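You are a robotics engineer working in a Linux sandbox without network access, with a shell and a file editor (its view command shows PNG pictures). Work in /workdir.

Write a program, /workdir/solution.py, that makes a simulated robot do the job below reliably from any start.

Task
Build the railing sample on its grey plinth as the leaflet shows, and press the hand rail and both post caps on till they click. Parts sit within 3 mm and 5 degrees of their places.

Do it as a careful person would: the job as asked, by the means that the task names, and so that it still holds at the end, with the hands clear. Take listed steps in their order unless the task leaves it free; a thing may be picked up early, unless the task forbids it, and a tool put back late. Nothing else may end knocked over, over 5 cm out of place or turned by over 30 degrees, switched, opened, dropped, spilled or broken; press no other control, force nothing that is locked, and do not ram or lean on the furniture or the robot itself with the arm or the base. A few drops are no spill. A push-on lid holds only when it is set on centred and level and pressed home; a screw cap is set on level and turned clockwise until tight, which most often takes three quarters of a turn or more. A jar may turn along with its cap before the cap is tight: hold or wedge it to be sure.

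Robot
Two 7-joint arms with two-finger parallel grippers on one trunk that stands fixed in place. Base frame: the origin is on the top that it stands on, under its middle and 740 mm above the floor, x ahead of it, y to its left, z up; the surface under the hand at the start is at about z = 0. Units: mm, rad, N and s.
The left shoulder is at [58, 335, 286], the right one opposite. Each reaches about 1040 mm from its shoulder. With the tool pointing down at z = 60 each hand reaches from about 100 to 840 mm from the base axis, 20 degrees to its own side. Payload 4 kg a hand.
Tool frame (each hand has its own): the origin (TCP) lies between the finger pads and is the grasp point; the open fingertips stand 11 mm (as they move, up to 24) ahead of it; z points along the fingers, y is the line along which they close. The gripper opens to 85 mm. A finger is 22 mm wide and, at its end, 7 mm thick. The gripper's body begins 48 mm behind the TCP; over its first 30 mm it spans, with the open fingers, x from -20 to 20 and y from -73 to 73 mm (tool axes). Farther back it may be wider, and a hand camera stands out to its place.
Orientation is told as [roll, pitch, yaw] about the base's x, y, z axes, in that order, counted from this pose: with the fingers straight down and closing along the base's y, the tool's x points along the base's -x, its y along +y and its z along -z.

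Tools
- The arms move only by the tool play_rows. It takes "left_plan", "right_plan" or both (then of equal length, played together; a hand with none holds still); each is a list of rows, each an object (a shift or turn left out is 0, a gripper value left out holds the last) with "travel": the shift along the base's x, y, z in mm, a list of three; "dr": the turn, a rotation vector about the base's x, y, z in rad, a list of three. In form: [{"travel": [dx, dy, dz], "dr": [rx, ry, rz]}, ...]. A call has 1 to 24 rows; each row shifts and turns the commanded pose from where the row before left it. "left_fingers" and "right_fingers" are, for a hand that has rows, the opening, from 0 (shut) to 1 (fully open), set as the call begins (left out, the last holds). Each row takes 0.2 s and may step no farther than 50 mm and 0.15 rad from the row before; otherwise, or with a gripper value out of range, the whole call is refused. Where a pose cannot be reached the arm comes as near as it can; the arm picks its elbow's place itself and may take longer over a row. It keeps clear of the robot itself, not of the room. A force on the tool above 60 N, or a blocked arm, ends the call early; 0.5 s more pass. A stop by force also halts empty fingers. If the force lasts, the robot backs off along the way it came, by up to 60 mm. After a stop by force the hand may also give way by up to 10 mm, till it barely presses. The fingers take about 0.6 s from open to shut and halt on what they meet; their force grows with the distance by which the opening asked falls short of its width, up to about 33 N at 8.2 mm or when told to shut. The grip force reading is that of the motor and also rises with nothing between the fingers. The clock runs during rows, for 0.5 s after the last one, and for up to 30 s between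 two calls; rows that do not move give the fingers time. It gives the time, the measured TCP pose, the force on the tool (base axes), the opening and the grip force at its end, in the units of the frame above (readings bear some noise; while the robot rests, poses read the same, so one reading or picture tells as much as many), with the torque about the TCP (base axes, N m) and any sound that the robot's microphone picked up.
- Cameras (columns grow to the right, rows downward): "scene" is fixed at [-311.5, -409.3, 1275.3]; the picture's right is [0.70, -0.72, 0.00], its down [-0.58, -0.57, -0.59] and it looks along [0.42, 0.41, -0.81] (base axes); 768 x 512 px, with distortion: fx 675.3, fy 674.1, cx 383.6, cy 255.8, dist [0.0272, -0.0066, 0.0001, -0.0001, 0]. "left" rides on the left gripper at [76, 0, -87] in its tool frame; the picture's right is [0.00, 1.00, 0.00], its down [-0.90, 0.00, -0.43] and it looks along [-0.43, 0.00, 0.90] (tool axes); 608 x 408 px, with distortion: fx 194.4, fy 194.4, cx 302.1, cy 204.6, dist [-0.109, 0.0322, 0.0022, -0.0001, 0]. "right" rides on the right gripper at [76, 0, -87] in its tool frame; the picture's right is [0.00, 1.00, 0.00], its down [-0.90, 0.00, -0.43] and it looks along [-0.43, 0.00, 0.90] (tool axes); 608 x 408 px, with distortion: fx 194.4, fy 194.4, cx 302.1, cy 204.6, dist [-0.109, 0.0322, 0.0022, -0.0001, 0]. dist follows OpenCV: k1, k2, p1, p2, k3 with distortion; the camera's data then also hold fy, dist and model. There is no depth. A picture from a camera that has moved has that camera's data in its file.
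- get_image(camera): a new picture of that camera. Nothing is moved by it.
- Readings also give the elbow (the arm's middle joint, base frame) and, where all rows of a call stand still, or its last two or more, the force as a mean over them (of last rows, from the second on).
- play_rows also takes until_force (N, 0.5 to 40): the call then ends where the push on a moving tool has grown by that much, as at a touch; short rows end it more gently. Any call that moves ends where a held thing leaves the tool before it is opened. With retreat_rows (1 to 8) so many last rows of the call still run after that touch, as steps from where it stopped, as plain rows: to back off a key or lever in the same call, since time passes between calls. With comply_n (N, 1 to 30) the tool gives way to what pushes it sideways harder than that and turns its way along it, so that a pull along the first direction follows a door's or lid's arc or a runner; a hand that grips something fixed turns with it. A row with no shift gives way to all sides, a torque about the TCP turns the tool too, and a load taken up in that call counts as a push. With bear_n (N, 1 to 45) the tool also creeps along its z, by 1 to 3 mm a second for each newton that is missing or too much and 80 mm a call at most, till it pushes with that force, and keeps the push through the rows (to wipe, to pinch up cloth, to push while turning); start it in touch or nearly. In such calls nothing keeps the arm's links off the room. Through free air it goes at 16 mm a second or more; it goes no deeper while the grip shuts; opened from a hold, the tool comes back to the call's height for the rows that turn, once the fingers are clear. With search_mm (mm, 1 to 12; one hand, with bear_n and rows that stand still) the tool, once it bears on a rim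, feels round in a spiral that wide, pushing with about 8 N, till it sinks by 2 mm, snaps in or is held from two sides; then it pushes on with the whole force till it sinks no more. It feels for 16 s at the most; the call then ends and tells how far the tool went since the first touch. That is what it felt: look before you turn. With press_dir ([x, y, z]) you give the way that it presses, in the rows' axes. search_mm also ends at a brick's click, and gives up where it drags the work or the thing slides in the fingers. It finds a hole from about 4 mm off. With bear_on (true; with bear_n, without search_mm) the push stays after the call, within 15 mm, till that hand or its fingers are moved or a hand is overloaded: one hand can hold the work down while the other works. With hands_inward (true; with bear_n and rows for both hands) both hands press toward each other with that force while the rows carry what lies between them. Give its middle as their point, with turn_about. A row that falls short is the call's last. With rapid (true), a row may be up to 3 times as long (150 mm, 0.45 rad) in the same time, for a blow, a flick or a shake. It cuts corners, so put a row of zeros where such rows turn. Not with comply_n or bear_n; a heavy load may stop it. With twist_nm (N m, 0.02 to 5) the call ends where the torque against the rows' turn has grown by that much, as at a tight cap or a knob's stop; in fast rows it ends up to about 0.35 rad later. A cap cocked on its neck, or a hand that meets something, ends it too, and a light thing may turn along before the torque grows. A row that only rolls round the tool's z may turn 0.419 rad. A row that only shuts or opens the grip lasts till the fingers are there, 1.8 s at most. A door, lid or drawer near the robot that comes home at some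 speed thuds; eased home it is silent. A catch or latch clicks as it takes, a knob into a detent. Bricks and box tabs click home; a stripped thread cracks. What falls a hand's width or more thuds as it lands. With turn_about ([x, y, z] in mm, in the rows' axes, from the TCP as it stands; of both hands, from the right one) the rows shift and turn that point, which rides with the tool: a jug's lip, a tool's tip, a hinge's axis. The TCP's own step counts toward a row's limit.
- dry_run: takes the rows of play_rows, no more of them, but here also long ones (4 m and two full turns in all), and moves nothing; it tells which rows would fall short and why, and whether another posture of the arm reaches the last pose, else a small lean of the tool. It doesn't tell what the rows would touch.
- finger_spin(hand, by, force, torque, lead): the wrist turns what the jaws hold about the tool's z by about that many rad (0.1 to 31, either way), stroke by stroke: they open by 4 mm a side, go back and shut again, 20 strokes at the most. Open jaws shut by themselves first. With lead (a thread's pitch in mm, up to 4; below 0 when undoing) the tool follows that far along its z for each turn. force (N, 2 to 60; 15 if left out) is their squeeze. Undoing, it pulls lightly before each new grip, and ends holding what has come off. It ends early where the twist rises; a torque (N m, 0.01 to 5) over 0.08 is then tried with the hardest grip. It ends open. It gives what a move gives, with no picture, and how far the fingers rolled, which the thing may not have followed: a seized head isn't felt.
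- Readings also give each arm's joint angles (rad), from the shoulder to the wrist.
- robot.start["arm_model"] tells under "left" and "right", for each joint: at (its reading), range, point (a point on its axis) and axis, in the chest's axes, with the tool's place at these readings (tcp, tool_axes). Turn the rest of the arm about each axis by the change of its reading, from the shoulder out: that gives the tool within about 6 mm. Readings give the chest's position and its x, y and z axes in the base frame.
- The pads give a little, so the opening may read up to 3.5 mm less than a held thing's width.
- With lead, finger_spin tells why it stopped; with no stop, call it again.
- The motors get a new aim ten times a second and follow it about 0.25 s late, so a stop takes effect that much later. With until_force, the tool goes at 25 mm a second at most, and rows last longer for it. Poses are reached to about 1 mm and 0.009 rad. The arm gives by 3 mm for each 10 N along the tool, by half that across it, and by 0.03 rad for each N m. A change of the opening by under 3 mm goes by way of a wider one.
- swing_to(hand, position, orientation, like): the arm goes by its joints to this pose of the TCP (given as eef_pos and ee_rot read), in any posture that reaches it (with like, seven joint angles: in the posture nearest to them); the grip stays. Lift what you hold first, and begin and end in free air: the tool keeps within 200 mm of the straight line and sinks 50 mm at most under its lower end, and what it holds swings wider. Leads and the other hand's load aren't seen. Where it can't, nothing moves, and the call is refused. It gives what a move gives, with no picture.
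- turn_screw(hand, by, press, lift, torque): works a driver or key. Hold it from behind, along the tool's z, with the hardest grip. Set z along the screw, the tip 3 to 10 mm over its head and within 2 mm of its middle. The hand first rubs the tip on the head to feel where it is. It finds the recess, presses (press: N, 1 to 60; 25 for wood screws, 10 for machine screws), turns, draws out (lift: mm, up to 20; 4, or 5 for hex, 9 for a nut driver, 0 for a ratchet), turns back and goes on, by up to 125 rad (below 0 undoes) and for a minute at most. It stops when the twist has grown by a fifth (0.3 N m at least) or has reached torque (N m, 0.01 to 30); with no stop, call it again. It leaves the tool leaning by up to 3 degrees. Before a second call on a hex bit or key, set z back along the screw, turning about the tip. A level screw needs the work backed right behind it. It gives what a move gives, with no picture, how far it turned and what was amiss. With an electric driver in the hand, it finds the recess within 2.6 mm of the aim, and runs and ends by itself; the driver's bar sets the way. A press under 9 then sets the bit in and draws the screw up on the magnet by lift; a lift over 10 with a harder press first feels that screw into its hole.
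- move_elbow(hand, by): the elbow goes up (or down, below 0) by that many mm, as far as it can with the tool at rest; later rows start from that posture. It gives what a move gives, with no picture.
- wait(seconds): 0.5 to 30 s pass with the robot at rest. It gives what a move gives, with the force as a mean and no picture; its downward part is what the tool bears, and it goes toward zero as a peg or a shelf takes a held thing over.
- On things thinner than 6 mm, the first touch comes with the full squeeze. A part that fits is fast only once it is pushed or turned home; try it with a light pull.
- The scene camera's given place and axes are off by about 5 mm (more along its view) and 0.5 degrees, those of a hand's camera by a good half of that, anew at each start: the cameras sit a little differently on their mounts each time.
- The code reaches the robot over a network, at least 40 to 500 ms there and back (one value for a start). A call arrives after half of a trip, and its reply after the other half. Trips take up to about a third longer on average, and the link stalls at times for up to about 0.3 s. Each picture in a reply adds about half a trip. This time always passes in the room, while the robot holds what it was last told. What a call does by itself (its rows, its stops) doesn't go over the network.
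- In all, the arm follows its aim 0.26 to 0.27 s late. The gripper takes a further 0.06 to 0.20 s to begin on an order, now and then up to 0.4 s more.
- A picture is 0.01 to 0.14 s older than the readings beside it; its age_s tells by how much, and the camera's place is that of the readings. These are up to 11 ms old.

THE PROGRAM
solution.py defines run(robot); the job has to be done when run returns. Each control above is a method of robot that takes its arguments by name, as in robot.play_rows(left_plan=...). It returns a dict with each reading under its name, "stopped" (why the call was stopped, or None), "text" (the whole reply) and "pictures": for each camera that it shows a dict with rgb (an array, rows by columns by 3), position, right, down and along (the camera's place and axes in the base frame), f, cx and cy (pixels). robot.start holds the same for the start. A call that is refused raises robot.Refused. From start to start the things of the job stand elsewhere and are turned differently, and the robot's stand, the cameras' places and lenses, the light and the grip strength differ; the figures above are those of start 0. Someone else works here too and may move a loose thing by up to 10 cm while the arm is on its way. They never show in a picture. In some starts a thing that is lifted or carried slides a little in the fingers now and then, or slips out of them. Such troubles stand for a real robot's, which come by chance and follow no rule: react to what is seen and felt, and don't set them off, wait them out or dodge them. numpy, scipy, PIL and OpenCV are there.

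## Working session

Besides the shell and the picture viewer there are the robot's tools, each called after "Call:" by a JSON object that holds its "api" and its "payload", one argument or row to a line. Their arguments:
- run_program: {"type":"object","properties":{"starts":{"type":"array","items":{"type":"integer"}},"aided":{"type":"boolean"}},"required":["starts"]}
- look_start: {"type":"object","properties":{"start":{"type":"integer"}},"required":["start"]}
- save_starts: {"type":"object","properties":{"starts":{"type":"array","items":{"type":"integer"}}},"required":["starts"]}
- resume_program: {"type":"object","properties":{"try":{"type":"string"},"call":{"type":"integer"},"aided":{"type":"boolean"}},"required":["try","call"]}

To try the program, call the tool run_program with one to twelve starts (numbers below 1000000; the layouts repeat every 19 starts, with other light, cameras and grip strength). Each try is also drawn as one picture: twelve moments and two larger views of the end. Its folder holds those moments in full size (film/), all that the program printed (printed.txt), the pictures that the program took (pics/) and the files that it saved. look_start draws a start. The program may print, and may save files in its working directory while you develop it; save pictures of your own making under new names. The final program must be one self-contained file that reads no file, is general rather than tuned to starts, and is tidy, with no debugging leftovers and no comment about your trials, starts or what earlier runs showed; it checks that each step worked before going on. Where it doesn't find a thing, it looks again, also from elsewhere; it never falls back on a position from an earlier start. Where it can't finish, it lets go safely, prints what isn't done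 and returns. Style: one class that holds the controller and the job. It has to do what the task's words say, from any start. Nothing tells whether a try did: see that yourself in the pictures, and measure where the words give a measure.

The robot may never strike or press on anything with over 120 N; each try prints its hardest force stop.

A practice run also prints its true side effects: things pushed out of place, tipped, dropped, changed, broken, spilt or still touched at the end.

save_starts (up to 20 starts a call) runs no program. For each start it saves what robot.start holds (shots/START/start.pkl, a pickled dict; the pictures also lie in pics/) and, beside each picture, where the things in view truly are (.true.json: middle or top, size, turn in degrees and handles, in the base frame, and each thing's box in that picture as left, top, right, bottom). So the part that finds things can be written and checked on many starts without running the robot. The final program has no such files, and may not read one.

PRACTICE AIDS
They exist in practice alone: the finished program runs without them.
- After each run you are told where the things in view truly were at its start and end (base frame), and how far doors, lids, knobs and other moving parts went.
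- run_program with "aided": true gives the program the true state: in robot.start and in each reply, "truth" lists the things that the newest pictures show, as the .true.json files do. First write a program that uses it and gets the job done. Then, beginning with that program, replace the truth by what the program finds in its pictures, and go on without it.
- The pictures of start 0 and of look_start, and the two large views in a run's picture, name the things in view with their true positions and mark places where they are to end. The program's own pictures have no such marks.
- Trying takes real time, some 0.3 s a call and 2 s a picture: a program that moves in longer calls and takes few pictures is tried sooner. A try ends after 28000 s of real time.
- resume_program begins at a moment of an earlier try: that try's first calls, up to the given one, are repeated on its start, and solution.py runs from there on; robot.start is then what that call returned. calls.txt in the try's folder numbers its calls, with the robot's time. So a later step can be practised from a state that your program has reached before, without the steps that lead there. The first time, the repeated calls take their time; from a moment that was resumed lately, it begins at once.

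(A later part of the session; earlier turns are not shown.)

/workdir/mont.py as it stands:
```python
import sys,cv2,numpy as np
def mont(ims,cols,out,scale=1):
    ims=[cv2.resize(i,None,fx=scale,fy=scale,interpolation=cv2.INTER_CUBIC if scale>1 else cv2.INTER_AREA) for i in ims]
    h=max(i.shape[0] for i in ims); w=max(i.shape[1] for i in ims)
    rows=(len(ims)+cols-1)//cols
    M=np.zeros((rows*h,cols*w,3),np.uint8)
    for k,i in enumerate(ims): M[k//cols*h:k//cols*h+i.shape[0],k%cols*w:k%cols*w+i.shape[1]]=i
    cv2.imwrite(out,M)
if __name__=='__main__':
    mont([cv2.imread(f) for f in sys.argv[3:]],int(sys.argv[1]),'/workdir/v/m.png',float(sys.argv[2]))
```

```bash
cd /workdir; cat src/i_handle.py
```

```text
    # ------------------------------------------------------------------------ picking up

    def pick_up(self, plan):
        """Look at the part from over it, grip it and lift it off."""
        hand, thing, grasp, tool = plan.hand, plan.thing, plan.grasp, plan.pick.tools[-1]
        thing.pose, self.width = plan.frame, grip_width(thing.kind, grasp)
        self.fingers(hand, plan.pick.opening)
        tips = heights_of(placed(finger_boxes(plan.pick.opening), tool))[0]
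        clear = min(heights_of(boxes_of([thing]))[1] - tips, 45) + 8
        self.approach(hand, raised(tool, clear + (70 if "rail" in thing.kind else 6)))
        found = self.locate(thing, self.snap(hand))
        if found is None:
            self.lose(thing)
            self.mirages.append(thing.pose)
            raise Trouble(f"the {thing.kind} is not where it was")
        thing.pose = found
        if distance(found, plan.frame) > 12:
            raise Trouble(f"the {thing.kind} has been moved")
        tool = self.grip_frame(thing) @ grasp
        self.settle(hand, raised(tool, clear))
        if (self.slide(hand, tool, step=4, until_force=5) or self.force(hand) > 4
                or abs(self.fingers(hand, 0) - self.width) > 2.5):
            self.lose(thing)
            self.fingers(hand, plan.pick.opening)
            raise Trouble(f"the fingers did not get round the {thing.kind}")
        off = inverse(self.tool(hand)) @ thing.pose @ grasp  # the pads leave only a shift and a turn in their plane
        off = pose(off[:3, 3] * (1, 0, 1), turn(turn_between(np.eye(4), off) * (0, 1, 0)))
        self.held, self.in_hand, self.clicked = thing, off @ inverse(grasp), False
        view, tool = self.snap(hand), self.tool(hand)
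        seen = self.fit(thing, view, (1, 0.5, 1, 0.01, 0.02, 0.01), self.others(thing), tool[:3, :3], (3, 2, 2))
        self.gripped = self.in_hand
        self.misread = np.eye(4) if seen is None else inverse(tool) @ seen @ inverse(self.in_hand)
        self.marks = landmarks(view, self.as_seen(), self.others(thing))
        if self.slide(hand, raised(self.aim[hand], 14), step=4, until_force=15):
            raise Trouble(f"the {thing.kind} cannot be lifted")

    def as_seen(self):
        """The held part where the camera should see it."""
        return changed(self.held, pose=self.tool(self.hand) @ self.misread @ self.in_hand)

    def seen_slid(self, view, swivelled):
        """The held part's pose in the view, if it has slid straight down, or also swivelled between the pads."""
        tool, thing = self.tool(self.hand), self.as_seen()
        drops = np.arange(-3, headroom(thing.kind), 3)
        slides, doubt, axes = [(0, drop, 0) for drop in drops], (0.3, 0.3, 4, 0.003, 0.003, 0.003), np.eye(3)
        if swivelled:
            slides = [(side, drop, 0) for side in (-6, 0, 6) for drop in drops[1::3]]
            slides += [(0, drop, angle) for angle in (-0.3, -0.2, -0.1, 0.1, 0.2, 0.3) for drop in drops[1::2]]
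            doubt, axes = (4, 0.5, 4, 0.01, 0.08, 0.01), tool[:3, :3]
        starts = [raised(tool @ pose((side, 0, 0), turn((0, angle, 0))) @ self.misread @ self.gripped, -drop)
                  for side, drop, angle in slides]
        return self.fit(thing, view, doubt, self.others(self.held), axes, starts=starts)

    def check_hold(self, view):
        """Allow for what the held part has slid in the fingers: tell whether it has, or None if it does not show."""
        if self.marks and still_there(view, self.marks) > 0.68:
            return False
        tool, others, best = self.tool(self.hand), self.others(self.held), self.as_seen()
        old, slid = evidence(best, [view], others), None
        for found in (self.seen_slid(view, swivelled) for swivelled in (False, True)):
            if found is not None:
                new, slid = evidence(changed(best, pose=found), [view], others), bool(slid)
                if new.support > old.support + 0.1 and new.support * new.seen > 1.05 * old.support * old.seen:
                    best.pose, old, slid = found, new, True
        if slid:
            self.in_hand, self.marks = inverse(tool @ self.misread) @ best.pose, landmarks(view, best, others)
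            self.held.pose = tool @ self.in_hand
        return slid

    def hold_is_poor(self):
        """Whether the held part has slid halfway out of the fingers, or hangs askew in them."""
        thing, gripped = self.held, self.tool(self.hand) @ self.gripped
        drop = gripped[2, 3] - thing.pose[2, 3]
        skew = apply(raised(gripped, -drop), thing.shape.points) - apply(thing.pose, thing.shape.points)
        overlap = height_of(thing.kind) - HOLDS[thing.kind][1]
        return drop > overlap / 2 or np.linalg.norm(skew, axis=1).max() > 8

    def trust_hold(self, view):
        """Tell whether the part has slid a little in the fingers; one that has slid far is to be gripped anew."""
        slid = self.check_hold(view)
        if (slid is None or self.hold_is_poor()) and self.regrips < 2:
            self.regrips += 1
            raise Trouble(f"the {self.held.kind} has slid in the fingers")
        return slid

    def drag(self, plan):
        """Draw a part into the open, where the fingers can get round it."""
        hand, thing, (_, start, end) = plan.hand, plan.thing, plan.leg.tools
        self.failed.append(end)
        self.park(other_hand(hand), plan.room)
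        self.fingers(hand, 0)
        self.approach(hand, raised(start, 24))
        self.lose(thing, nudged(thing.pose, (end - start)[:3, 3]))
        if self.slide(hand, start, step=2, until_force=4):
            self.slide(hand, raised(self.tool(hand), -2))
        self.slide(hand, nudged(self.aim[hand], (end - start)[:3, 3]), step=4, until_force=15)

    # ------------------------------------------------------------------------ setting on

    def take_aim(self, seat, thorough):
        """Look at the held part and at what it is to be set on."""
        view, host = self.snap(self.hand), seat.host
        self.trust_hold(view)
        if self.follow_build(view, thorough):
            view = self.snap(self.hand)
            self.trust_hold(view)
        if host.kind != "plinth":
            found = self.fit(host, view, (1, 1, 0.1, 0.002, 0.002, 0.01), self.others(host), reaches=(3, 2, 2))
            host.pose = host.pose if found is None else found
        seat.pose = host.pose @ seat.offset

    def shift_part(self, goal, step, force):
        """Move the held part towards a pose; tell whether it met that much resistance."""
        return self.slide(self.hand, goal @ inverse(self.in_hand), step, until_force=force)

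    def feel_down(self, seat, height):
        """Lower the held part slowly till it bears: a rail more gently, lest a touch at its end swivel it."""
        return self.shift_part(over_seat(seat, height), *((0.7, 2) if "rail" in self.held.kind else (1.7, 5)))

    def height_over(self, seat):
        return self.held.pose[2, 3] - seat.pose[2, 3]

    def lower(self, seat):
        """Bring the held part down till it bears, slowly wherever it has to enter."""
        first, last = seat.entries[0] - 8, seat.entries[-1] + 5
        if self.height_over(seat) > first > last and self.feel_down(seat, first):
            return
        if self.height_over(seat) > last + 3 and self.shift_part(over_seat(seat, last), 5, 5):
            return
        self.feel_down(seat, -6)

    def probe(self, seat):
        """Try round about the place where the held part is blocked; tell whether it has found its way on."""
        blocked, aimed = self.height_over(seat), seat.pose
        ring = [(1, 0), (-1, 0), (0, 1), (0, -1), (0.7, 0.7), (-0.7, -0.7), (0.7, -0.7), (-0.7, 0.7)]
        for radius, (x, y) in itertools.product((1.3, 2.6), ring):
            seat.pose = aimed @ pose((radius * x, radius * y, 0))
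            self.shift_part(over_seat(seat, blocked + 2.5), 1.5, 4)
            self.feel_down(seat, blocked - 6)
            if self.clicked or self.height_over(seat) < blocked - 2.5:
                return True
        seat.pose = aimed
        return False

    def press_home(self, seat):
        """Push the held part home: lightly, or harder and harder till it clicks; tell whether it is home."""
        snaps = self.held.kind in SNAPPING
        for force in (12, 18, 25) if snaps else (10,):
            self.shift_part(over_seat(seat, -force / 2 - 6), 1.5, force)
            if self.clicked:
                break
        return self.clicked or not snaps

    def insert(self, seat):
        """Set the held part on from just over its seat, and push it home; tell whether it got there."""
        self.settle(self.hand, over_seat(seat, seat.entries[0] + 6) @ inverse(self.in_hand))
        for _ in range(5):
            self.lower(seat)
            if self.clicked or self.height_over(seat) < (4.5 if self.held.kind in SNAPPING else 2.5):
                return self.press_home(seat)
            if not (self.trust_hold(self.snap(self.hand)) or self.probe(seat)):
                break
        return self.clicked

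    def turn_in(self, seat, height, yaw):
        """Turn a rail that hangs askew between the posts into line, shifted lengthwise if one of its ends catches."""
        aimed = seat.pose
        for shift in (0, 1.5, -1.5, 3, -3):
            seat.pose = aimed @ pose((shift, 0, 0))
            self.settle(self.hand, over_seat(seat, height, yaw) @ inverse(self.in_hand))
            if not self.shift_part(over_seat(seat, height), 4, 4):
                return True
            self.shift_part(over_seat(seat, height, yaw), 4, 8)
        return False

    def back_out(self, seat, way):
        """Take the held part back along its way in, from its present height on."""
        for step in itertools.dropwhile(lambda step: step[0] < self.height_over(seat) + 3, way[::-1]):
            self.shift_part(over_seat(seat, *step), 5, 8)

    def work_in(self, seat, way):
        """Take the held part from over its seat along its way in; back out if it does not get home."""
        try:
            if len(way) > 1 and self.height_over(seat) > way[1][0] + 20:
                self.shift_part(over_seat(seat, *way[1]), 6, 4)
            for thorough in (False, True):
                self.take_aim(seat, thorough)
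                if (len(way) == 1 or self.turn_in(seat, *way[1])) and self.insert(seat):
                    return
                blocked = self.height_over(seat)
                self.back_out(seat, way[1:] or way)
            for skirt in self.all_of("skirt") if self.held.kind == "sleeve" and blocked < 25 else ():
                skirt.built &= distance(skirt.pose, seat.pose) > 20  # it is in the way, and has to be set anew
            raise Trouble(f"the {self.held.kind} does not go on")
        except Trouble:
            if self.held is not None:
                self.back_out(seat, way)
            raise

    def let_go(self, plan):
        """Open the fingers, draw back, and see where the part has stayed."""
        thing, self.held = self.held, None
        self.fingers(plan.hand, plan.put.opening)
        self.withdraw(plan.hand, 60)
        thing.pose, others = plan.seat.pose, self.others(thing)
        view = self.sight(thing, others, 45 if thing.kind == "skirt" else 12, self.snap(plan.hand))
        found = self.fit(thing, view, IN_SEAT, others) if plan.seat.host else self.locate(thing, view)
        if found is None:
            self.lose(thing)
            raise Trouble(f"the {thing.kind} did not stay where it was set")
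        thing.pose = found
        return view

    def set_on(self, plan):
        """Carry the held part to its seat, set it on, let go, and see that it sits right."""
        thing, seat = self.held, plan.seat
        if math.dist(middle_of(thing)[:2], seat.pose[:2, 3]) < 10:
            self.shift_part(over_seat(seat, *plan.way[-1]), 5, 8)
        else:
            self.bring(over_seat(seat, *plan.way[0]))
        self.work_in(seat, plan.way)
        view = self.let_go(plan)
        self.follow_build(view)
        home = seat.host.pose @ seat.offset
        off = inverse(home) @ thing.pose
        if not (self.clicked or -5 < off[2, 3] < 3.5 and math.hypot(*off[:2, 3]) < 5 and off[2, 2] > math.cos(0.075)):
            raise Trouble(f"the {thing.kind} does not sit right")
        thing.pose, thing.built, self.clicked, self.regrips = home, True, False, 0

    def set_down(self, plan):
        """Carry the held part to a spare place, lower it till it bears, and let go."""
        try:
            self.bring(over_seat(plan.seat, *plan.way[0]))
        except Trouble:
            self.bad_spots.append(plan.seat.pose[:2, 3])
            raise
        if self.check_hold(self.snap(plan.hand)):
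            self.shift_part(over_seat(plan.seat, *plan.way[0]), 4, 5)
        self.shift_part(over_seat(plan.seat, -20), 2.5, 5)
        (self.tip_over if abs(self.tool(plan.hand)[2, 1]) > 0.7 else self.let_go)(plan)

    def tip_over(self, plan):
        """Let a rail that stands on an edge tip over, and draw the fingers out from under it."""
        thing, self.held, self.rolling = self.held, None, self.held.pose[:3, 2]
        self.lose(thing)
        self.fingers(plan.hand, plan.put.opening)
        self.slide(plan.hand, self.aim[plan.hand] @ pose((0, 0, -25)), step=3)
        raise Trouble(f"the {thing.kind} had to be rolled over")

    # ------------------------------------------------------------------------ the job

    def open_seats(self, kind):
        """The seats for this kind of part that are ready and still empty."""
        seats = [final_seat(kind, host, pose((x, 0, z), yaw=yaw), entries)
                 for part, host_kind, places, entries in STEPS if part == kind for x, z, yaw in places
                 for host in self.all_of(host_kind) if host.built or host_kind == "plinth"]
        return [seat for seat in seats
                if not any(thing.built and distance(thing.pose, seat.pose) < 12 for thing in self.all_of(kind))]

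    def seat_of(self, thing):
        """The open seat in or on which a part lies, if any."""
        upright = max((thing.pose @ change)[2, 2] for change in symmetries(thing.kind))
        for seat in self.open_seats(thing.kind):
            offset = middle_of(thing) - middle_of(changed(thing, pose=seat.pose))
            if math.hypot(*offset[:2]) < 7 and -4 < offset[2] < seat.entries[0] + 18 and upright > 0.8:
                return seat
        return None

    def carry(self, plan):
        """Do one plan, and remember the tool's pose at which it went wrong, if it does."""
        leg = plan.pick
        try:
            self.park(other_hand(plan.hand), plan.room)
            self.pick_up(plan)
            leg = plan.put
            (self.set_on if plan.seat.host else self.set_down)(plan)
        except Trouble:
            self.failed.append(leg.tools[-1])
            raise

    def put_down(self):
        """Set the held part, if there is one, down on a free place; a rail is then to be measured anew."""
        if thing := self.held:
            plan = self.plan_put_down()
            if plan is None:
                raise Trouble(f"there is no room to put the {thing.kind} down")
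            self.set_down(plan)
            if is_long(thing):
                self.lose(thing)

    def recover(self):
        """Get the hand empty and clear, and find out how things stand."""
        self.put_down()
        self.withdraw(self.hand, 45)
        if self.doubtful:
            self.look_again()

    def add_part(self, kind):
        """Set one part of this kind on, or bring it to where it can be taken from; one on the plinth comes first."""
        things, seats = [thing for thing in self.all_of(kind) if not thing.built], self.open_seats(kind)
        if not things:
            self.doubtful = self.doubtful or [seats[0].pose[:2, 3]]
            raise Trouble(f"no {kind} is to be found")
        things = [thing for thing in things if clearance(boxes_of([thing]), boxes_of(self.built())) < 10][:1] or things
        seat = self.seat_of(things[0])
        if seat and self.clicked:
            things[0].pose, things[0].built, self.clicked = seat.pose, True, False
        elif plan := (self.plan_roll(things[0]) or self.plan(things, [seat] if seat else seats)
                      or self.plan_clearing(things[0]) or self.plan_stopover(things, seats)):
            self.carry(plan)
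        elif plan := self.plan_drag(things[0]):
            self.drag(plan)
            raise Trouble(f"the {kind} had to be drawn into the open")
        else:
            self.mirages.append(things[0].pose)
            self.lose(things[0])
            raise Trouble(f"no grasp suits the {kind}")

    def build(self):
        """Look the table over and go through the leaflet's steps; after a mishap, recover and try again."""
        troubles, kind, unsettled = collections.Counter(), "plinth", False
        while kind:
            try:
                if kind == "plinth":
                    self.survey()
                elif unsettled:
                    self.recover()
                else:
                    self.add_part(kind)
                kind, unsettled = next((part for part, *_ in STEPS if self.open_seats(part)), None), False
            except (Trouble, self.robot.Refused) as trouble:
                troubles[kind] += 1
                unsettled = True
                if troubles[kind] > (2 if kind == "plinth" else 12 + 2 * KIT[kind][0]):
                    raise
                print(f"Trying again: {trouble}.")

    def stand_clear(self):
        """Let go of what is still held, on a support, and take both hands away from the work."""
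        hand = self.hand
        with contextlib.suppress(Trouble, self.robot.Refused):
            self.put_down()
        if self.held is not None:
            self.held = None
            self.slide(hand, raised(self.tool(hand), 20 - self.tool(hand)[2, 3]), step=5, until_force=4)
            self.fingers(hand, self.width + 10)
        with contextlib.suppress(Trouble, self.robot.Refused):
            self.withdraw(hand, 30)
            self.park(hand)

    def do_job(self):
        try:
            self.build()
        except (Trouble, self.robot.Refused) as trouble:
            print(f"Giving up: {trouble}.")
        finally:
            self.stand_clear()
        placed_kinds = [thing.kind for thing in self.things if thing.built]
        undone = [f"{KIT[kind][0] - placed_kinds.count(kind)} x {kind}" for kind, *_ in STEPS
                  if placed_kinds.count(kind) < KIT[kind][0]]
        print("Not set on: " + ", ".join(undone) + "." if undone else "The railing is built.")


def run(robot):
    RailingBuilder(robot).do_job()
```

```bash
cd /workdir; cat src/c_vision.py src/d_find.py
```

```text
# ---------------------------------------------------------------------------- fitting models to pictures

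def project(view, points):
    """Pixels of base-frame points, the points in the camera's frame, and which are in the picture."""
    local = (points - view.camera[:3, 3]) @ view.camera[:3, :3]
    flat = local[..., :2] / np.maximum(local[..., 2:], 1.0)
    x, y = flat[..., 0], flat[..., 1]
    r2 = np.minimum(x * x + y * y, 9.0)
    k1, k2, p1, p2, k3 = view.dist
    gain = 1 + r2 * (k1 + r2 * (k2 + r2 * k3))
    bent = np.stack([x * gain + 2 * p1 * x * y + p2 * (r2 + 2 * x * x),
                     y * gain + 2 * p2 * x * y + p1 * (r2 + 2 * y * y)], -1)
    pixels = bent * view.focal + view.centre
    size = np.array(view.image.shape[1::-1])
    inside = (local[..., 2] > 20) & (pixels > 4).all(-1) & (pixels < size - 5).all(-1)
    return pixels, local, inside


def look_up(image, pixels):
    """Interpolated picture values at an array of pixels."""
    shape = pixels.shape[:-1]
    count = int(np.prod(shape))
    grid = np.zeros((count // 1024 + 1, 1024, 2), np.float32)
    grid.reshape(-1, 2)[:count] = pixels.reshape(-1, 2)
    values = cv2.remap(image, grid, None, cv2.INTER_LINEAR, borderMode=cv2.BORDER_REPLICATE)
    return values.reshape((-1,) + image.shape[2:])[:count].reshape(shape + image.shape[2:])


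def hidden(eye, points, boxes):
    """Which points lie behind one of the boxes as seen from the eye."""
    rays = points - eye
    lengths = np.linalg.norm(rays, axis=1)
    rays = rays / lengths[:, None]
    middle = unit(rays.mean(0))
    to_box = boxes[:, :3] - eye
    distance = np.linalg.norm(to_box, axis=1)
    radius = np.linalg.norm(boxes[:, 3:6], axis=1)
    spread = math.acos(min(1.0, (rays @ middle).min())) + np.arcsin(np.minimum(radius / distance, 1))
    near = (np.arccos(np.clip(unit(to_box) @ middle, -1, 1)) < spread) | (distance < radius)
    boxes = boxes[near & (distance - radius < lengths.max())]
    axes = boxes[:, 6:].reshape(-1, 3, 3)
    origin = np.einsum("bi,bij->bj", eye - boxes[:, :3], axes)[:, None]
    rate = 1 / (rays @ axes + 1e-9)
    half = np.maximum(boxes[:, None, 3:6] - 0.15, 0.01) * np.abs(rate)
    enter = (-origin * rate - half).max(-1)
    leave = (-origin * rate + half).min(-1)
    return ((enter < leave) & (leave > 0) & (enter < lengths - 0.8)).any(0)


def visible_edges(view, thing, boxes):
    """The model's edge points that the view should show, with their normals in the picture."""
    shape, axes, eye = thing.shape, thing.pose[:3, :3], view.camera[:3, 3]
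    to_eye = unit(apply(inverse(thing.pose), eye) - shape.points)
    facing = np.einsum("nfk,nk->nf", shape.normals, to_eye)
    outline = facing[:, 0] * facing[:, 1] < 0
    keep = np.flatnonzero(outline | (~shape.smooth & (facing.min(1) > 0)))
    points = apply(thing.pose, shape.points[keep])
    pixels, local, seen = project(view, points)
    if seen.any():
        seen[seen] = ~hidden(eye, points[seen], np.vstack([boxes, view.own_boxes]))
    keep, points, pixels, local = keep[seen], points[seen], pixels[seen], local[seen]
    slopes = np.stack([project(view, points + 0.1 * step)[0] - pixels for step in np.eye(3)], -1) * 10
    along = np.einsum("nij,nj->ni", slopes, shape.tangents[keep] @ axes.T)
    normals = unit(along[:, ::-1] * [1, -1])
    length = np.linalg.norm(along, axis=1) * shape.lengths[keep]
    return SimpleNamespace(index=keep, points=points, pixels=pixels, normals=normals, outline=outline[keep],
                           gradient=np.einsum("ni,nij->nj", normals, slopes),
                           weight=np.minimum(length / 4, 1.0), range=local[:, 2])


def match_edges(view, edges, reach):
    """For each edge point the offset along its normal to the picture's edge, and that edge's strength."""
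    steps = np.arange(-reach - 1.5, reach + 1.6, 0.5)
    line = edges.pixels[:, None] + edges.normals[:, None] * steps[:, None]
    side = edges.normals[:, None, ::-1] * [1.3, -1.3]
    profile = sum(look_up(view.image, line + k * side) for k in (-1, 0, 1)) / 3
    redness = 450 * (profile[..., :1] - profile[..., 1:2]) / (profile.sum(-1, keepdims=True) + 60)  # blind to shadows
    profile = np.concatenate([profile, redness], -1)
    change = np.linalg.norm(profile[:, 3:] - profile[:, :-3], axis=-1) / 1.5
    places = (steps[3:] + steps[:-3]) / 2
    inner = change[:, 1:-1]
    peak = (inner >= change[:, :-2]) & (inner > change[:, 2:])
    merit = peak * np.sqrt(inner) * np.exp(-0.5 * (places[1:-1] / (0.7 * reach)) ** 2)
    best, rows = merit.argmax(1) + 1, np.arange(len(change))
    before, top, after = (change[rows, best + k] for k in (-1, 0, 1))
    fine = 0.25 * (before - after) / np.minimum(before - 2 * top + after, -1e-6)
    return places[best] + np.clip(fine, -0.5, 0.5), top * peak[rows, best - 1]


def edge_weights(edges, offset, strength, reach):
    """Trust in each match: low for faint edges, far ones, and ones that crowd another model edge."""
    across, along = (np.abs(way @ edges.pixels.T - (way * edges.pixels).sum(1, keepdims=True))
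                     for way in (edges.normals, edges.normals[:, ::-1] * [1, -1]))
    rival = (across > 0.7) & (across < 3) & (along < 3) & (np.abs(edges.normals @ edges.normals.T) > 0.9)
    return (edges.weight * np.clip((strength - 1.5) / 8, 0, 1) * np.where(rival.any(1), 0.3, 1.0)
            / (1 + (offset / (0.3 * reach)) ** 2) ** 2)


def refine(things, views, others=(), reaches=(6, 4, 2.5, 2), mounts=None):
    """Fit the things' poses to the views.

    thing.doubt holds the prior's deviations: three of shift and three of turn, along thing.doubt_axes.
    Each view may be a little off.  With mounts, the cameras' seats on the hands are fitted too.
    """
    size = 6 * (len(things) + len(views) + len(HANDS))
    prior = np.zeros((size, size))
    for i, thing in enumerate(things):
        axes = np.kron(np.eye(2), thing.doubt_axes)
        prior[6 * i:6 * i + 6, 6 * i:6 * i + 6] = axes @ np.diag(np.power(thing.doubt, -2.0)) @ axes.T
    seat = np.array([2.5, 2.5, 5, 0.005, 0.005, 0.005]) * (1 if mounts else 1e-3)
    rest = np.r_[np.tile(np.repeat((0.3, 0.001), 3), len(views)), np.tile(seat, len(HANDS))]
    prior[6 * len(things):, 6 * len(things):] = np.diag(rest ** -2.0)
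    total, earlier = np.zeros((2, size))
    if mounts:
        earlier[-12:] = np.ravel([(mounts[hand][:3, 3], turn_between(np.eye(4), mounts[hand])) for hand in HANDS])
    first = [view.camera for view in views]
    for reach in reaches:
        boxes = boxes_of([*things, *others])
        normal, pull = prior.copy(), -prior @ (total + earlier)
        for j, view in enumerate(views):
            for i, thing in enumerate(things):
                edges = visible_edges(view, thing, boxes)
                if len(edges.points) < 4:
                    continue
                span = max(2.0, reach * min(1.0, 200 / edges.range.mean()))
                offset, strength = match_edges(view, edges, span)
                weight = edge_weights(edges, offset, strength, span) * 2
                grad, axes = edges.gradient, view.camera[:3, :3]
                by_camera = -np.c_[grad @ axes, np.cross(edges.points - view.camera[:3, 3], grad) @ axes]
                rows = np.c_[grad, np.cross(edges.points - thing.pose[:3, 3], grad), by_camera, by_camera]
                slots = [i, len(things) + j, len(things) + len(views) + (view.hand == "right")]
                at = (6 * np.array(slots)[:, None] + np.arange(6)).ravel()
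                normal[np.ix_(at, at)] += rows.T @ (rows * weight[:, None])
                pull[at] += rows.T @ (weight * offset)
        step = np.linalg.solve(normal, pull)
        total += step
        for thing, move in zip(things, step.reshape(-1, 6)):
            thing.pose = nudged(thing.pose, move[:3], move[3:])
        shifts = [pose(move[:3], turn(move[3:])) for move in total.reshape(-1, 6)[len(things):]]
        seats = dict(zip(HANDS, shifts[len(views):]))
        for view, camera, shift in zip(views, first, shifts):
            view.camera = camera @ seats.get(view.hand, np.eye(4)) @ shift
    for view, camera in zip(views, first):
        view.camera = camera @ seats.get(view.hand, np.eye(4))
    for hand in mounts or ():
        mounts[hand] = mounts[hand] @ seats[hand]



# ---------------------------------------------------------------------------- finding things on the table

def camera_pose(picture):
    left, _, right = np.linalg.svd(np.c_[picture["right"], picture["down"], picture["along"]])
    return pose(picture["position"], left @ right)


def table_colour(rgb):
    """The table is the greenest thing in any picture of the work."""
    colours = cv2.blur(rgb, (5, 5))[::3, ::3].reshape(-1, 3).astype(float)
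    greenness = colours[:, 1] / (colours[:, 0] + 0.3 * colours[:, 2] + 20)
    return np.median(colours[greenness > np.percentile(greenness, 85)], axis=0)


def is_table(colours):
    red, green, blue = np.moveaxis(colours, -1, 0) + 1
    return (green > 38) & (green < 170) & (red / green < 1.2 - green / 1000) & (np.abs(blue / green - 0.96) < 0.17)


def measure_room(views):
    """How far the table goes ahead and to the left, and the boxes of the table and of the walls that stand there."""
    grid = np.mgrid[0:1500:4, -600:1500:4, 0:1].reshape(3, -1).T.astype(float)
    green = []
    for view in views:
        pixels, local, inside = project(view, grid)
        patches = ndimage.label(ndimage.binary_opening(is_table(cv2.blur(view.image, (3, 3))), np.ones((5, 5))))[0]
        mask = ((np.bincount(patches.ravel()) > 600)[patches] & (patches > 0)).astype(np.float32)
        sharp = np.linalg.norm(local, axis=1) < 4 * view.focal[0]
        green.append(grid[inside & sharp & (look_up(mask, pixels) > 0.5)])
    far_x, far_y = np.percentile(np.vstack(green)[:, :2], 99.9, axis=0)
    return far_x, far_y, np.array([slab(-100, 0, 2000), slab(0, 1500, 50, 2000, at=(far_x + 50, 0)),
                                   slab(0, 1500, 2000, 50, at=(0, far_y + 50))])


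def unblocked(view, solid, flat=()):
    """The pixels that show neither the robot, nor one of the solid things, nor an edge of one of the flat ones."""
    height, width = view.image.shape[:2]
    pixels = np.mgrid[2.5:height:6, 2.5:width:6][::-1].transpose(1, 2, 0)
    matrix = np.array([[view.focal[0], 0, view.centre[0]], [0, view.focal[1], view.centre[1]], [0, 0, 1]])
    rays = cv2.undistortPoints(pixels.reshape(-1, 1, 2), matrix, view.dist)[:, 0]
    far = apply(view.camera, np.c_[rays, np.ones(len(rays))] * 3000)
    boxes = np.vstack([view.own_boxes, grown(boxes_of(solid), 4)])
    blocked = np.concatenate([hidden(view.camera[:3, 3], part, boxes) for part in np.array_split(far, 8)])
    mask = cv2.resize(1 - blocked.reshape(pixels.shape[:2]).astype(np.float32), (width, height)) > 0.9
    mask, boxes = cv2.erode(mask.astype(np.float32), np.ones((5, 5))), boxes_of(flat)
    for thing in flat:
        for pixel in visible_edges(view, thing, boxes).pixels:
            cv2.circle(mask, np.round(pixel).astype(int).tolist(), 3, 0, -1)
    return mask


def search_area(low, high):
    """A grid over the table: its first corner, and its numbers of rows and columns."""
    return (*low, *(4 * np.ceil((np.subtract(high, low)) / (4 * CELL)).astype(int)))


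def uncovered(area, boxes):
    """The grid's cells that lie under none of the boxes."""
    mask = np.ones(area[2:], np.uint8)
    for corners in corners_of(boxes)[..., :2]:
        cv2.fillConvexPoly(mask, cv2.convexHull(np.round((corners - area[:2]) / CELL).astype(np.int32)[:, ::-1]), 0)
    return mask > 0


def plan_view(view, area, z):
    """The picture as it lies on the level plane at height z, and how sharply it shows each cell."""
    x0, y0, rows, columns = area
    coarse = (np.mgrid[0:rows // 4, 0:columns // 4].transpose(1, 2, 0) * 4 + 1.5) * CELL + (x0, y0)
    points = np.dstack([coarse, np.full(coarse.shape[:2], z)])
    pixels, local, inside = project(view, points)
    distance = np.linalg.norm(local, axis=-1)
    sharpness = (view.focal[0] / distance) ** 2 * np.maximum(view.camera[2, 3] - z, 0) / distance
    weight = inside * np.minimum(sharpness, 1) ** 2
    grid = cv2.resize(pixels.astype(np.float32), (columns, rows))
    weight = cv2.resize(cv2.erode(weight.astype(np.float32), np.ones((2, 2))), (columns, rows))
    image, shown = (cv2.remap(picture, grid, None, cv2.INTER_LINEAR) for picture in (view.image, view.open))
    return image, weight * shown


def plan_maps(views, area, z):
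    """What the views agree on at height z: edges (cosine and sine of twice their bearing), bare table, black."""
    total, weights = np.zeros((4, *area[2:]), np.float32), 1e-4
    for view in views:
        image, weight = plan_view(view, area, z)
        gx, gy = (cv2.Sobel(image, cv2.CV_32F, dx, 1 - dx, scale=1 / (8 * CELL)) for dx in (0, 1))
        xx, yy, xy = (cv2.transform(product, np.ones((1, 3))) for product in (gx * gx, gy * gy, gx * gy))
        scale = 1 / (cv2.dilate(xx + yy, np.ones((3, 3))) + 15)
        total += np.array([(xx - yy) * scale, 2 * xy * scale, is_table(image), image[..., 1] < 50]) * weight
        weights = weights + weight
    return np.array([cv2.GaussianBlur(part / weights, (0, 0), 0.7) for part in total])


def evenly(points, count):
    return points[np.unique(np.linspace(0, len(points) - 1, count).astype(int))]


def template(shape, rest):
    """Points on the edges that show from above with their bearings, points in the body, and points round it."""
    points, tangents, boxes = apply(rest, shape.points), shape.tangents @ rest[:3, :3].T, placed(shape.boxes, rest)
    facing = (shape.normals @ rest[:3, :3].T)[..., 2]
    keep = np.where(shape.smooth, facing[:, 0] * facing[:, 1] < 0, facing.max(1) > 0.3) & (np.abs(tangents[:, 2]) < 0.9)
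    keep &= ~hidden(UP * 5000, points, boxes)
    edges = np.c_[points, np.arctan2(tangents[:, 1], tangents[:, 0]) + math.pi / 2][keep]
    low = points[points[:, 2] < points[:, 2].min() + 25, :2]
    half, middle = np.ptp(low, axis=0) / 2 + 7, (low.max(0) + low.min(0)) / 2
    steps = np.linspace(-0.8, 0.8, 5)
    ring = np.array([point for s in steps for e in (-1, 1) for point in ((s, e), (e, s))]) * half + middle
    return evenly(edges, 60), evenly(apply(rest, shape.inner), 21), np.c_[ring, np.zeros(len(ring))]


def likely_places(kind, rest, maps_at, area, free, yaws, count):
    """The places on the table, with a yaw in the given range, that match the plan maps best, as (score, place)."""
    edges, body, ring = template(SHAPES[kind], rest)
    points = np.vstack([edges[:, :3], body, ring])
    levels = np.where(points[:, 2] < 45, np.round(points[:, 2] / 4.5) * 4.5, np.round(points[:, 2] / 9) * 9)
    radius = np.linalg.norm(points[:, :2], axis=1).max()
    pad = int(radius / CELL) + 2
    maps = {z: np.pad(maps_at(z), ((0, 0), (pad, pad), (pad, pad))) for z in set(levels)}
    x0, y0, rows, columns = area
    factors = np.zeros((len(points), 4))
    factors[len(edges):-len(ring), 2:] = np.array([-1, kind == "baluster"]) / len(body)
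    factors[-len(ring):, 2] = 0.4 / len(ring)
    best, best_yaw = np.zeros((2, rows, columns), np.float32)
    for yaw in np.linspace(*yaws, int((yaws[1] - yaws[0]) * radius / 5) + 2, endpoint=False):
        bearings = 2 * (edges[:, 3] + yaw)
        factors[:len(edges), :2] = np.c_[np.cos(bearings), np.sin(bearings)] / len(edges)
        cells = np.round((points @ turn(UP * yaw).T)[:, :2] / CELL).astype(int) + pad
        score = np.zeros((rows, columns), np.float32)
        for n, channel in zip(*np.nonzero(factors)):
            i, j = cells[n]
            cv2.scaleAdd(maps[levels[n]][channel, i:i + rows, j:j + columns], factors[n, channel], score, score)
        best_yaw[score > best] = yaw
        np.maximum(best, score, best)
    best *= free
    peaks = np.argwhere((best == ndimage.maximum_filter(best, 9)) & (best > 0.1))
    peaks = sorted(peaks, key=lambda cell: -best[tuple(cell)])[:count]
    return [(best[i, j], pose((x0 + i * CELL, y0 + j * CELL, 0), yaw=best_yaw[i, j])) for i, j in peaks]


def evidence(thing, views, others):
    """How well the pictures bear a pose out.

    Gives how much of the part could be seen, the share of its edges that are there (support),
    that less the share through which the table shows (presence), that less a wrong colour (merit),
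    and the sum of what speaks for the pose less what speaks against it (votes).
    """
    boxes = boxes_of([thing, *others])
    inner = apply(thing.pose, thing.shape.inner)
    found, seen, colours, trust = 0.0, 1e-6, [np.zeros((1, 3))], [np.full(1, 1e-9)]
    for view in views:
        edges = visible_edges(view, thing, boxes)
        if len(edges.points) < 4:
            continue
        offset, strength = match_edges(view, edges, 3)
        weight = edges.weight * np.where(edges.outline, 1, 0.5) * (view.focal[0] / edges.range).clip(0, 1)
        found += weight @ (np.exp(-(offset / 1.3) ** 2) * np.clip(strength / 6 - 0.3, 0, 1))
        seen += weight.sum()
        pixels, local, shown = project(view, inner)
        if shown.any():
            around = np.vstack([boxes[len(thing.shape.boxes):], view.own_boxes])
            shown[shown] = ~hidden(view.camera[:3, 3], inner[shown], around)
            colours.append(look_up(view.image, pixels[shown]))
            trust.append((view.focal[0] / local[shown, 2]).clip(0, 1) ** 2)
    colours, trust = np.vstack(colours), np.concatenate(trust)
    colour = np.average(colours, axis=0, weights=trust) + 1
    red, green, blue = np.log(colour / KIT[thing.kind][1])
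    tint = math.hypot((red - green) / 0.07, (blue - green) / 0.09)
    off_colour = math.hypot(green / 0.35, 0 if thing.kind == "baluster" else tint)  # glossy black takes any tint
    presence = found / seen - 0.5 * np.average(is_table(colours), weights=trust)
    return SimpleNamespace(seen=seen, support=found / seen, presence=presence, votes=(presence - 0.4) * seen,
                           merit=presence - 0.15 * max(off_colour - 1.5, 0))


def nearest_views(views, thing):
    return sorted(views, key=lambda view: distance(view.camera, thing.pose))[:7]


def is_long(thing):
    return np.ptp(thing.shape.points[:, 0]) > 200


def sidesteps(thing):
    """Poses a little to either side of a long thing, since a fit can catch on a shadow or a rounded edge."""
    return [nudged(thing.pose, side * np.cross(UP, thing.pose[:3, 0])) for side in (-4, -2, 2, 4) if is_long(thing)]


def placed_lengthwise(thing, views, others, count):
    """A thing's pose, but shifted along its length if it is a long one and the views clearly speak for that."""
    trials = [changed(thing, pose=thing.pose @ pose((k * HOLE_PITCH / 4, 0, 0)), doubt=LENGTHWISE,
                      doubt_axes=thing.pose[:3, :3]) for k in range(-count, count + 1) if is_long(thing)]
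    for trial in trials:
        refine([trial], views, others)
    return max([thing] + trials, key=lambda trial: evidence(trial, views, others).votes + 4 * (trial is thing)).pose


def detail_votes(thing, views, others):
    """How the views speak for the details that tell a part's sides apart: a sleeve's brackets, a rail's holes."""
    x, y, _ = np.abs(thing.shape.points).T
    details = x > 21.95 if thing.kind == "sleeve" else (x < 120) & (y < 13) & (thing.kind in DRILLED)
    shape = changed(thing.shape, lengths=thing.shape.lengths * details)
    return evidence(changed(thing, shape=shape), views, others).votes


def landmarks(view, thing, others):
    """Where the view shows a held part's edges, weighted by how well each would show a downward slide."""
    edges = visible_edges(view, thing, boxes_of([thing, *others]))
    if len(edges.points) < 4:
        return None
    offset, strength = match_edges(view, edges, 3)
    weight = edges.weight * np.abs(edges.gradient[:, 2]) * np.clip(strength / 6 - 0.3, 0, 1) / (1 + edges.outline)
    return changed(edges, pixels=edges.pixels + edges.normals * offset[:, None], weight=weight)


def still_there(view, marks):
    """The share of the landmarks that a later view of the same camera shows on the same pixels."""
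    offset, strength = match_edges(view, marks, 2.5)
    there = np.exp(-(offset / 1.2) ** 2) * np.clip(strength / 3 - 0.3, 0, 1)
    return marks.weight @ there / (marks.weight.sum() + 0.1)


def clutter_boxes(views, area, free):
    """Boxes over all that stands on the free cells, as high as no view shows bare table through it."""
    top, standing = np.zeros(area[2:]), free
    for z, above in ((3, 30), (30, 60), (60, 110), (110, 180), (180, 290)):
        plans = [plan_view(view, area, z) for view in views]
        if z == 3:
            standing = standing & np.any([weight > 0.002 for _, weight in plans], axis=0)
        bare = np.any([ndimage.binary_erosion(is_table(image)) & (weight > 0) for image, weight in plans], axis=0)
        standing = ndimage.binary_opening(standing & ~bare, np.ones((5, 5)))
        top[standing] = above
    boxes = []
    for i, j in itertools.product(range(0, area[2], 24), range(0, area[3], 24)):
        cells = np.argwhere(top[i:i + 24, j:j + 24]) + (i, j)
        if len(cells):
            half, middle = (np.ptp(cells, axis=0) + 1) * CELL / 2, (cells.max(0) + cells.min(0)) * CELL / 2 + area[:2]
            boxes.append(slab(0, top[i:i + 24, j:j + 24].max(), *half, at=middle))
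    return np.reshape(boxes, (-1, 15))
```

```bash
cd /workdir; cat x_dev.py; cat dv.py; cat t31.py; cat t62.py
```

```text
import pickle,time,traceback,os
np.set_printoptions(precision=1,suppress=True,linewidth=220)
RESUME='@RESUME@'
LOG=None
CHAOS=@CHAOS@
def log(*a):
    print(*a,file=LOG); LOG.flush()
def vec(v): return '('+' '.join(f'{x:.1f}' for x in v)+')'
def rel(a,b):
    d=inverse(a)@b; return vec(d[:3,3])+vec(np.degrees(Rotation.from_matrix(d[:3,:3]).as_rotvec()))
class Dev(RailingBuilder):
    n=0
    def call(self,control,**a):
        self.n+=1; robot=self.robot; outer=self
        class R:
            Refused=robot.Refused
            def __getattr__(s,name):
                def f(**a):
                    try: r=getattr(robot,name)(**a)
                    except robot.Refused as e: log(f'  #{outer.n} REFUSED',name,str(e)[:100],a.get('position')); raise
                    outer.note(name,a,r); return r
                return f
        self.robot=R()
        try: return super().call(control,**a)
        finally: self.robot=robot
    def note(self,control,a,r):
        h=a.get('hand') or a.get('camera') or ('left' if 'left_plan' in a else 'right')
        if control=='get_image': return
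        extra={k.replace('until_force','uf').replace(h+'_',''):(round(v*85) if 'fingers' in k else v) for k,v in a.items() if 'plan' not in k and k not in('hand','position','orientation','like','press_dir')}
        if h+'_plan' in a and 'fingers' not in extra: extra['d']=vec(np.sum([x.get('travel',[0,0,0]) for x in a[h+'_plan']],0))
        known=[k for k in r if k!='text']
        notes=[l[:170] for l in r['text'].split('\n') if (l.split(':')[0] not in known or 'click' in l or 'heard' in l or 'sound' in l) and not l.startswith('stopped')]
        st=(r['stopped'] or ''); st='TOUCH' if 'as much as was asked' in st else st.split('): ')[-1][:90]
        log(f"  #{self.n} {r['clock']:.0f}s {'sw' if control=='swing_to' else ''} {h[0]}",' '.join(f'{k}={v}' for k,v in extra.items()),'>',vec(r[h+'_eef_pos']),'F'+vec(r[h+'_contact_force']),'w',r[h+'_width'],st,*notes)
    def fit(self,thing,view,doubt,others,*a,**k):
        r=super().fit(thing,view,doubt,others,*a,**k); t=changed(thing,pose=thing.pose if r is None else r); e=evidence(t,[view],others)
        log(f'  #{self.n} fit',thing.kind,'FAILED' if r is None else rel(thing.pose,r),f'sup {e.support:.2f} gaps {2*(e.support-e.presence):.2f} seen {e.seen:.0f}')
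        self.pics.append((self.n,thing.kind,view.camera,view.own_boxes,[(t.kind,t.pose)]+[(x.kind,x.pose) for x in self.things if x is not thing]))
        return r
    def save(self):
        d={k:v for k,v in vars(self).items() if k not in('robot','views','pics','state')}
        d['state']={k:v for k,v in self.state.items() if k not in('pictures','truth')}
        pickle.dump(d,open(f'state_{self.n}.pkl','wb'))
    def stand_clear(self):
        log('END',sum(t.built for t in self.things)); self.save(); super().stand_clear()
    def add_part(self,kind):
        try: super().add_part(kind)
        except Trouble as e:
            if str(e).startswith('no ') or 'drawn' in str(e): log(f'TROUBLE #{self.n}',e); self.save()
            raise
    def recover(self):
        try: super().recover()
        except Trouble as e: log(f'TROUBLE #{self.n} in recovery',e); self.save(); raise
    def all_found(self):
        log('MISSING',self.missing()); return super().all_found()
    def survey(self):
        if RESUME: return
        super().survey(); log('SURVEY',[(t.kind,t.pose[:2,3].round(1).tolist(),round(math.degrees(yaw_of(t.pose)),1)) for t in self.things if t.kind!='baluster'],len(self.clutter),'cpu',time.process_time())
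    def look_again(self):
        old=list(self.things); log(f'LOOK #{self.n}',np.array(self.doubtful).round().tolist()); self.save(); super().look_again()
        log('FOUND',[(t.kind,vec(apply(t.pose,t.shape.inner.mean(0))),vec(t.pose[:3,2])) for t in self.things if not any(t is o for o in old)])
    def find(self,kinds,views,area,least=0.45,fallen=False):
        if fallen: pickle.dump(([changed(v,image=v.image.clip(0,255).astype(np.uint8),open=None) for v in views],area,self.things),open(f'look_{self.n}.pkl','wb'))
        return super().find(kinds,views,area,least,fallen)
    def withdraw(self,hand,rise):
        if self.held is not None: log('SWINGCARRY',self.held.kind)
        return super().withdraw(hand,rise)
    def probe(self,seat):
        a=seat.pose; h=self.height_over(seat); r=super().probe(seat); log(f'PROBE #{self.n} {self.held.kind} at {h:.1f}',r,rel(a,seat.pose)); return r
    def check_hold(self,view):
        a=self.in_hand; st=still_there(view,self.marks) if self.marks else -1; r=super().check_hold(view)
        log(f'SLID #{self.n}' if r else f'HOLD #{self.n}',self.held.kind,f'still {st:.2f}',r,rel(a,self.in_hand))
        return r
    drop=None; dropped=()
    def follow(self,hand,tools,**g):
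        if self.held is not None and self.drop is not None and len(tools)>3 and not g:
            T=poses_between([self.aim[hand]]+tools,15); f=self.drop; self.drop=None
            super().follow(hand,T[1:max(2,int(len(T)*f))]); t=self.held; self.held=None
            self.fingers(hand,HOLDS[t.kind][0]+6); self.lose(t); log('DROP',t.kind,vec(t.pose[:3,3])); raise Trouble('test drop')
        return super().follow(hand,tools,**g)
    def carry(self,plan):
        k=plan.thing.kind; key=(k,len(self.open_seats(k))); self.drop=None
        if CHAOS and key not in self.dropped:
            self.dropped+=(key,)
            if RNG.random()<CHAOS*{'baluster':0.6,'light':1.5,'cap':1.5}.get(k,1): self.drop=RNG.uniform(0.55,1.02)
        self.save(); z=plan.grasp[:3,2]
        log(f'PICK #{self.n}',plan.thing.kind,plan.hand,vec(plan.thing.pose[:3,3]),'pitch',round(math.copysign(math.acos(max(-1,min(1,-z[2]))),plan.grasp[2,0]),2),'open',plan.pick.opening,plan.put.opening,'to',vec(plan.seat.pose[:3,3]),f'cost {plan.cost:.1f} cpu',round(time.process_time()))
        try: super().carry(plan)
        except Trouble as e: log(f'TROUBLE #{self.n}',e,'at',vec(self.tool(self.hand)[:3,3])); raise
    def set_on(self,plan):
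        t=self.held; self.last=None
        try: super().set_on(plan)
        finally:
            if self.last is not None: log(f'SITS #{self.n}',t.kind,rel(plan.seat.host.pose@plan.seat.offset,self.last),t.built)
    def locate(self,thing,view):
        r=super().locate(thing,view); log(f'LOCATE #{self.n}',thing.kind,None if r is None else rel(thing.pose,r),round(detail_votes(changed(thing,pose=thing.pose if r is None else r),[view],self.others(thing)),1)); return r
    def let_go(self,plan):
        t=self.held; r=super().let_go(plan); self.last=t.pose; return r
    def set_down(self,plan):
        log(f'SETDOWN #{self.n}',self.held.kind,vec(plan.seat.pose[:3,3]),vec(plan.seat.pose[2,:3])); super().set_down(plan)
    def tip_over(self,plan):
        log(f'TIP #{self.n}',self.held.kind,vec(self.held.pose[:3,3]),vec(self.held.pose[:3,2])); self.snap('scene'); super().tip_over(plan)
    def drag(self,plan):
        log(f'DRAG #{self.n}',plan.thing.kind,plan.hand,[vec(t[:3,3]) for t in plan.leg.tools],vec(plan.leg.tools[0][:3,2])); super().drag(plan)
    def insert(self,seat):
        r=super().insert(seat); log(f'INSERT #{self.n}',self.held.kind,r,rel(seat.pose,self.held.pose),'clicked',self.clicked); return r
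def run(robot):
    global LOG,RNG
    RNG=np.random.default_rng(int(robot.start['pictures']['scene']['rgb'].sum()) if not RESUME else 1)
    LOG=open('log.txt','w')
    if RESUME:
        b=Dev.__new__(Dev); vars(b).update(pickle.load(open(RESUME,'rb'))); b.robot=robot
        for t in b.things: t.shape=SHAPES[t.kind]
        for k,v in dict(width=0,rolling=np.zeros(3),regrips=0,bad_spots=[],misread=np.eye(4),marks=None).items(): vars(b).setdefault(k,v)
    else: b=Dev(robot)
    b.pics=[]
    try: b.do_job()
    except Exception as e: log(traceback.format_exc()); print('ERR',e)
    pickle.dump(b.pics,open('fits.pkl','wb'))
    print('built',sum(t.built for t in b.things),'cpu',round(time.process_time()))
import core
from core import *
import pickle,sys,time,json,functools,geo
from mont import mont
np.set_printoptions(precision=2,suppress=True,linewidth=200)
class Fake:
    class Refused(Exception): pass
    def __init__(s,i): s.start=geo.st(i%19); s.n=0; s.t=0
def loadv(n,run='007'):
    V,fx,fy=pickle.load(open(f'runs/{run}_start{n}/views.pkl','rb'))
    for v in V:
        im=v.image.astype(np.float32); v.image=im*(100/np.median(im[is_table(im)],0)).astype(np.float32)
    return V,fx,fy
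def draw(view,things,sc=1,crop=None):
    im=cv2.resize(view.image[:,:,::-1].clip(0,255).astype(np.uint8),None,fx=sc,fy=sc,interpolation=cv2.INTER_CUBIC)
    boxes=boxes_of(things)
    for t in things:
        e=visible_edges(view,t,boxes)
        for u in e.pixels: cv2.circle(im,tuple(((u+.5)*sc*16-8).astype(int)),12,(0,0,255),-1,cv2.LINE_AA,4)
    if crop: im=im[crop[1]*sc:crop[3]*sc,crop[0]*sc:crop[2]*sc]
    return im
NAMES={'post skirt':'skirt','post sleeve':'sleeve','foot block':'block','amber post light':'light','thick bottom rail':'bottom rail','silver top rail':'top rail'}
def truth_err(i,things):
    out=[]
    for t in json.load(open(f'/workdir/shots/{i%19}/pics/000_scene.true.json'))['things']:
        k=NAMES.get(t['name'])
        if not k: continue
        c=[(np.linalg.norm(apply(x.pose,[7 if k=='sleeve' else 0,0,0])[:2]-t['centre'][:2]),math.degrees(wrap(yaw_of(x.pose)-math.radians(t['yaw']),2*math.pi/x.shape.turns))) for x in things if x.kind==k]
        d,a=min(c) if c else (999,0)
        out.append((k,round(d,1),round(a)))
    return out
import glob,os
def picview(path,camera=None,own=None):
    j=json.load(open(path[:-4]+'.json')); rgb=cv2.imread(path)[:,:,::-1].copy()
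    im=rgb*(100/table_colour(rgb)); t=im[::2,::2][is_table(im[::2,::2])]
    if len(t)>1500: im*=100/np.median(t,0)
    return SimpleNamespace(hand=path.split('_')[-1][:-4],camera=camera_pose(j) if camera is None else camera,image=im.astype(np.float32),own_boxes=np.zeros((0,15)) if own is None else own,dist=np.array(j['dist']),focal=np.array([j['f'],j['fy']]),centre=np.array([j['cx'],j['cy']]))
def fitviews(run):
    F=pickle.load(open(f'runs/{run}/fits.pkl','rb')); P=[(p,np.array(json.load(open(p[:-4]+'.json'))['position'])) for p in sorted(glob.glob(f'runs/{run}/pics/*.png')) if 'scene' not in p]
    out=[]
    for n,kind,cam,own,T in F:
        c=[(np.linalg.norm(x-cam[:3,3]),abs(int(os.path.basename(p)[:3])-n),p) for p,x in P]
        p=min(c)[2]
        out.append((n,kind,picview(p,cam,own),[new_thing(k,a) for k,a in T]))
    return out
def loadb(path):
    b=RailingBuilder.__new__(RailingBuilder); vars(b).update(pickle.load(open(path,'rb')))
    for t in b.things: t.shape=SHAPES[t.kind]
    for k,v in dict(width=0,rolling=np.zeros(3),regrips=0,bad_spots=[]).items(): vars(b).setdefault(k,v)
    return b
def callviews(run,b,n0,n1,width=44):
    out=[]
    for p in sorted(glob.glob(f'runs/{run}/pics/*.png')):
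        if 'scene' in p: continue
        out.append(p)
    return out
import re
def states(run): return sorted(glob.glob(f'runs/{run}/state_*.pkl'),key=lambda f:int(re.search(r'state_(\d+)',f)[1]))
def surveyviews(run,b,mounts=None,limit=99):
    V=[]
    for p in sorted(p for p in glob.glob(f'runs/{run}/pics/*.png') if 'scene' not in p):
        v=picview(p)
        if v.camera[2,3]<380 and '000_' not in p or len(V)>=limit: break
        tool=v.camera@inverse(b.camera_seat); v.own_boxes=np.vstack([placed(finger_boxes(85),tool),MAST,*b.base.values()])
        if mounts: v.camera=v.camera@mounts[v.hand]
        V.append(v)
    return V
from dv import *
cv2.setNumThreads(1)
def put(b,hand,q):
    T=arm_frames(b.shoulder[hand],q)[2]; b.aim[hand]=T; b.state[hand+'_joint angles']=q*JOINT_SIGNS[hand]; b.state[hand+'_eef_pos']=T[:3,3]; b.state[hand+'_ee_rot']=Rotation.from_matrix(T[:3,:3]@DOWN_AXES).as_euler('xyz')
def dry(b):
    out=[]
    while kind:=next((k for k,*_ in STEPS if b.open_seats(k)),None):
        seats=b.open_seats(kind); things=[t for t in b.all_of(kind) if not t.built]
        if not things: out.append(kind+':MISSING'); break
        p=b.plan(things,seats) or b.plan_clearing(things[0]) or b.plan_stopover(things,seats)
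        if p is None: t,s=things[0],seats[0]; out.append(f'{kind}:NONE@{t.pose[:2,3].round()}')
        else:
            t,s=p.thing,p.seat
            if not s.host or p.cost>9: out.append(f'{t.kind}{"" if s.host else " STOP"+str(s.pose[:2,3])}:{p.cost:.0f}')
            put(b,other_hand(p.hand),b.parking(other_hand(p.hand),p.room)); put(b,p.hand,p.put.chain[0])
        t.pose=s.pose; t.built=bool(s.host)
        if len(out)>12: break
    return out
if __name__=='__main__':
  for run in sys.argv[1:]:
    i=int(run[9:]); b=loadb(states(run)[0]); V=surveyviews(run,b,None,14)
    b.room[1,0]=b.far_x+55
    b.mounts={h:np.eye(4) for h in HANDS}; b.clutter=np.array([slab(0,290,2000)]); b.things=[]; b.mirages=[]
    b.views=V; rounds=[]; b.sweep=lambda *a:(rounds.append(1),[])[1]; b.slide=lambda *a,**k:None
    t=time.process_time(); b.survey(); t=time.process_time()-t
    sup=[evidence(x,sorted(V,key=lambda v:distance(v.camera,x.pose))[:7],b.others(x)).support for x in b.things if x.kind!='baluster']
    E=truth_err(i,b.things); err=[d for k,d,a in E if d<20]
    print(run,len(V),'rounds',len(rounds),f'{t:.0f}s sup {np.mean(sup):.2f} min {min(sup):.2f} err {np.sqrt(np.mean(np.square(err))):.2f}',[e for e in E if e[1]>3 or abs(e[2])>3],b.missing(),[(t.pose-b.things[0].pose)[:2,3].round() for t in b.all_of('leaflet')],len(b.clutter),*[f"{m[:3,3].round(1)}{np.degrees(turn_between(np.eye(4),m)).round(1)}" for h,m in b.mounts.items()])
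    pickle.dump({k:v for k,v in vars(b).items() if k not in('views','sweep','slide')},open(f'v/sv{i}.pkl','wb'))
    print('     ',dry(b),flush=True)
from dv import *
ims=[]
for run,n,spot in (('031_start120',203,(387,470,50)),('031_start122',283,(387,170,50)),('031_start125',184,(387,70,50))):
    V,area,T=pickle.load(open(f'runs/{run}/look_{n}.pkl','rb')); spot=np.array(spot,float)
    for v in sorted(V,key=lambda v:math.dist(v.camera[:3,3],spot))[:3]:
        u=project(v,spot)[0].astype(int).clip((70,70),(538,338)); ims.append(cv2.resize((v.image[u[1]-70:u[1]+70,u[0]-70:u[0]+70,::-1]*1.2).clip(0,255).astype(np.uint8),None,fx=2.6,fy=2.6,interpolation=cv2.INTER_CUBIC))
mont(ims,3,'v/m.png',1)
```

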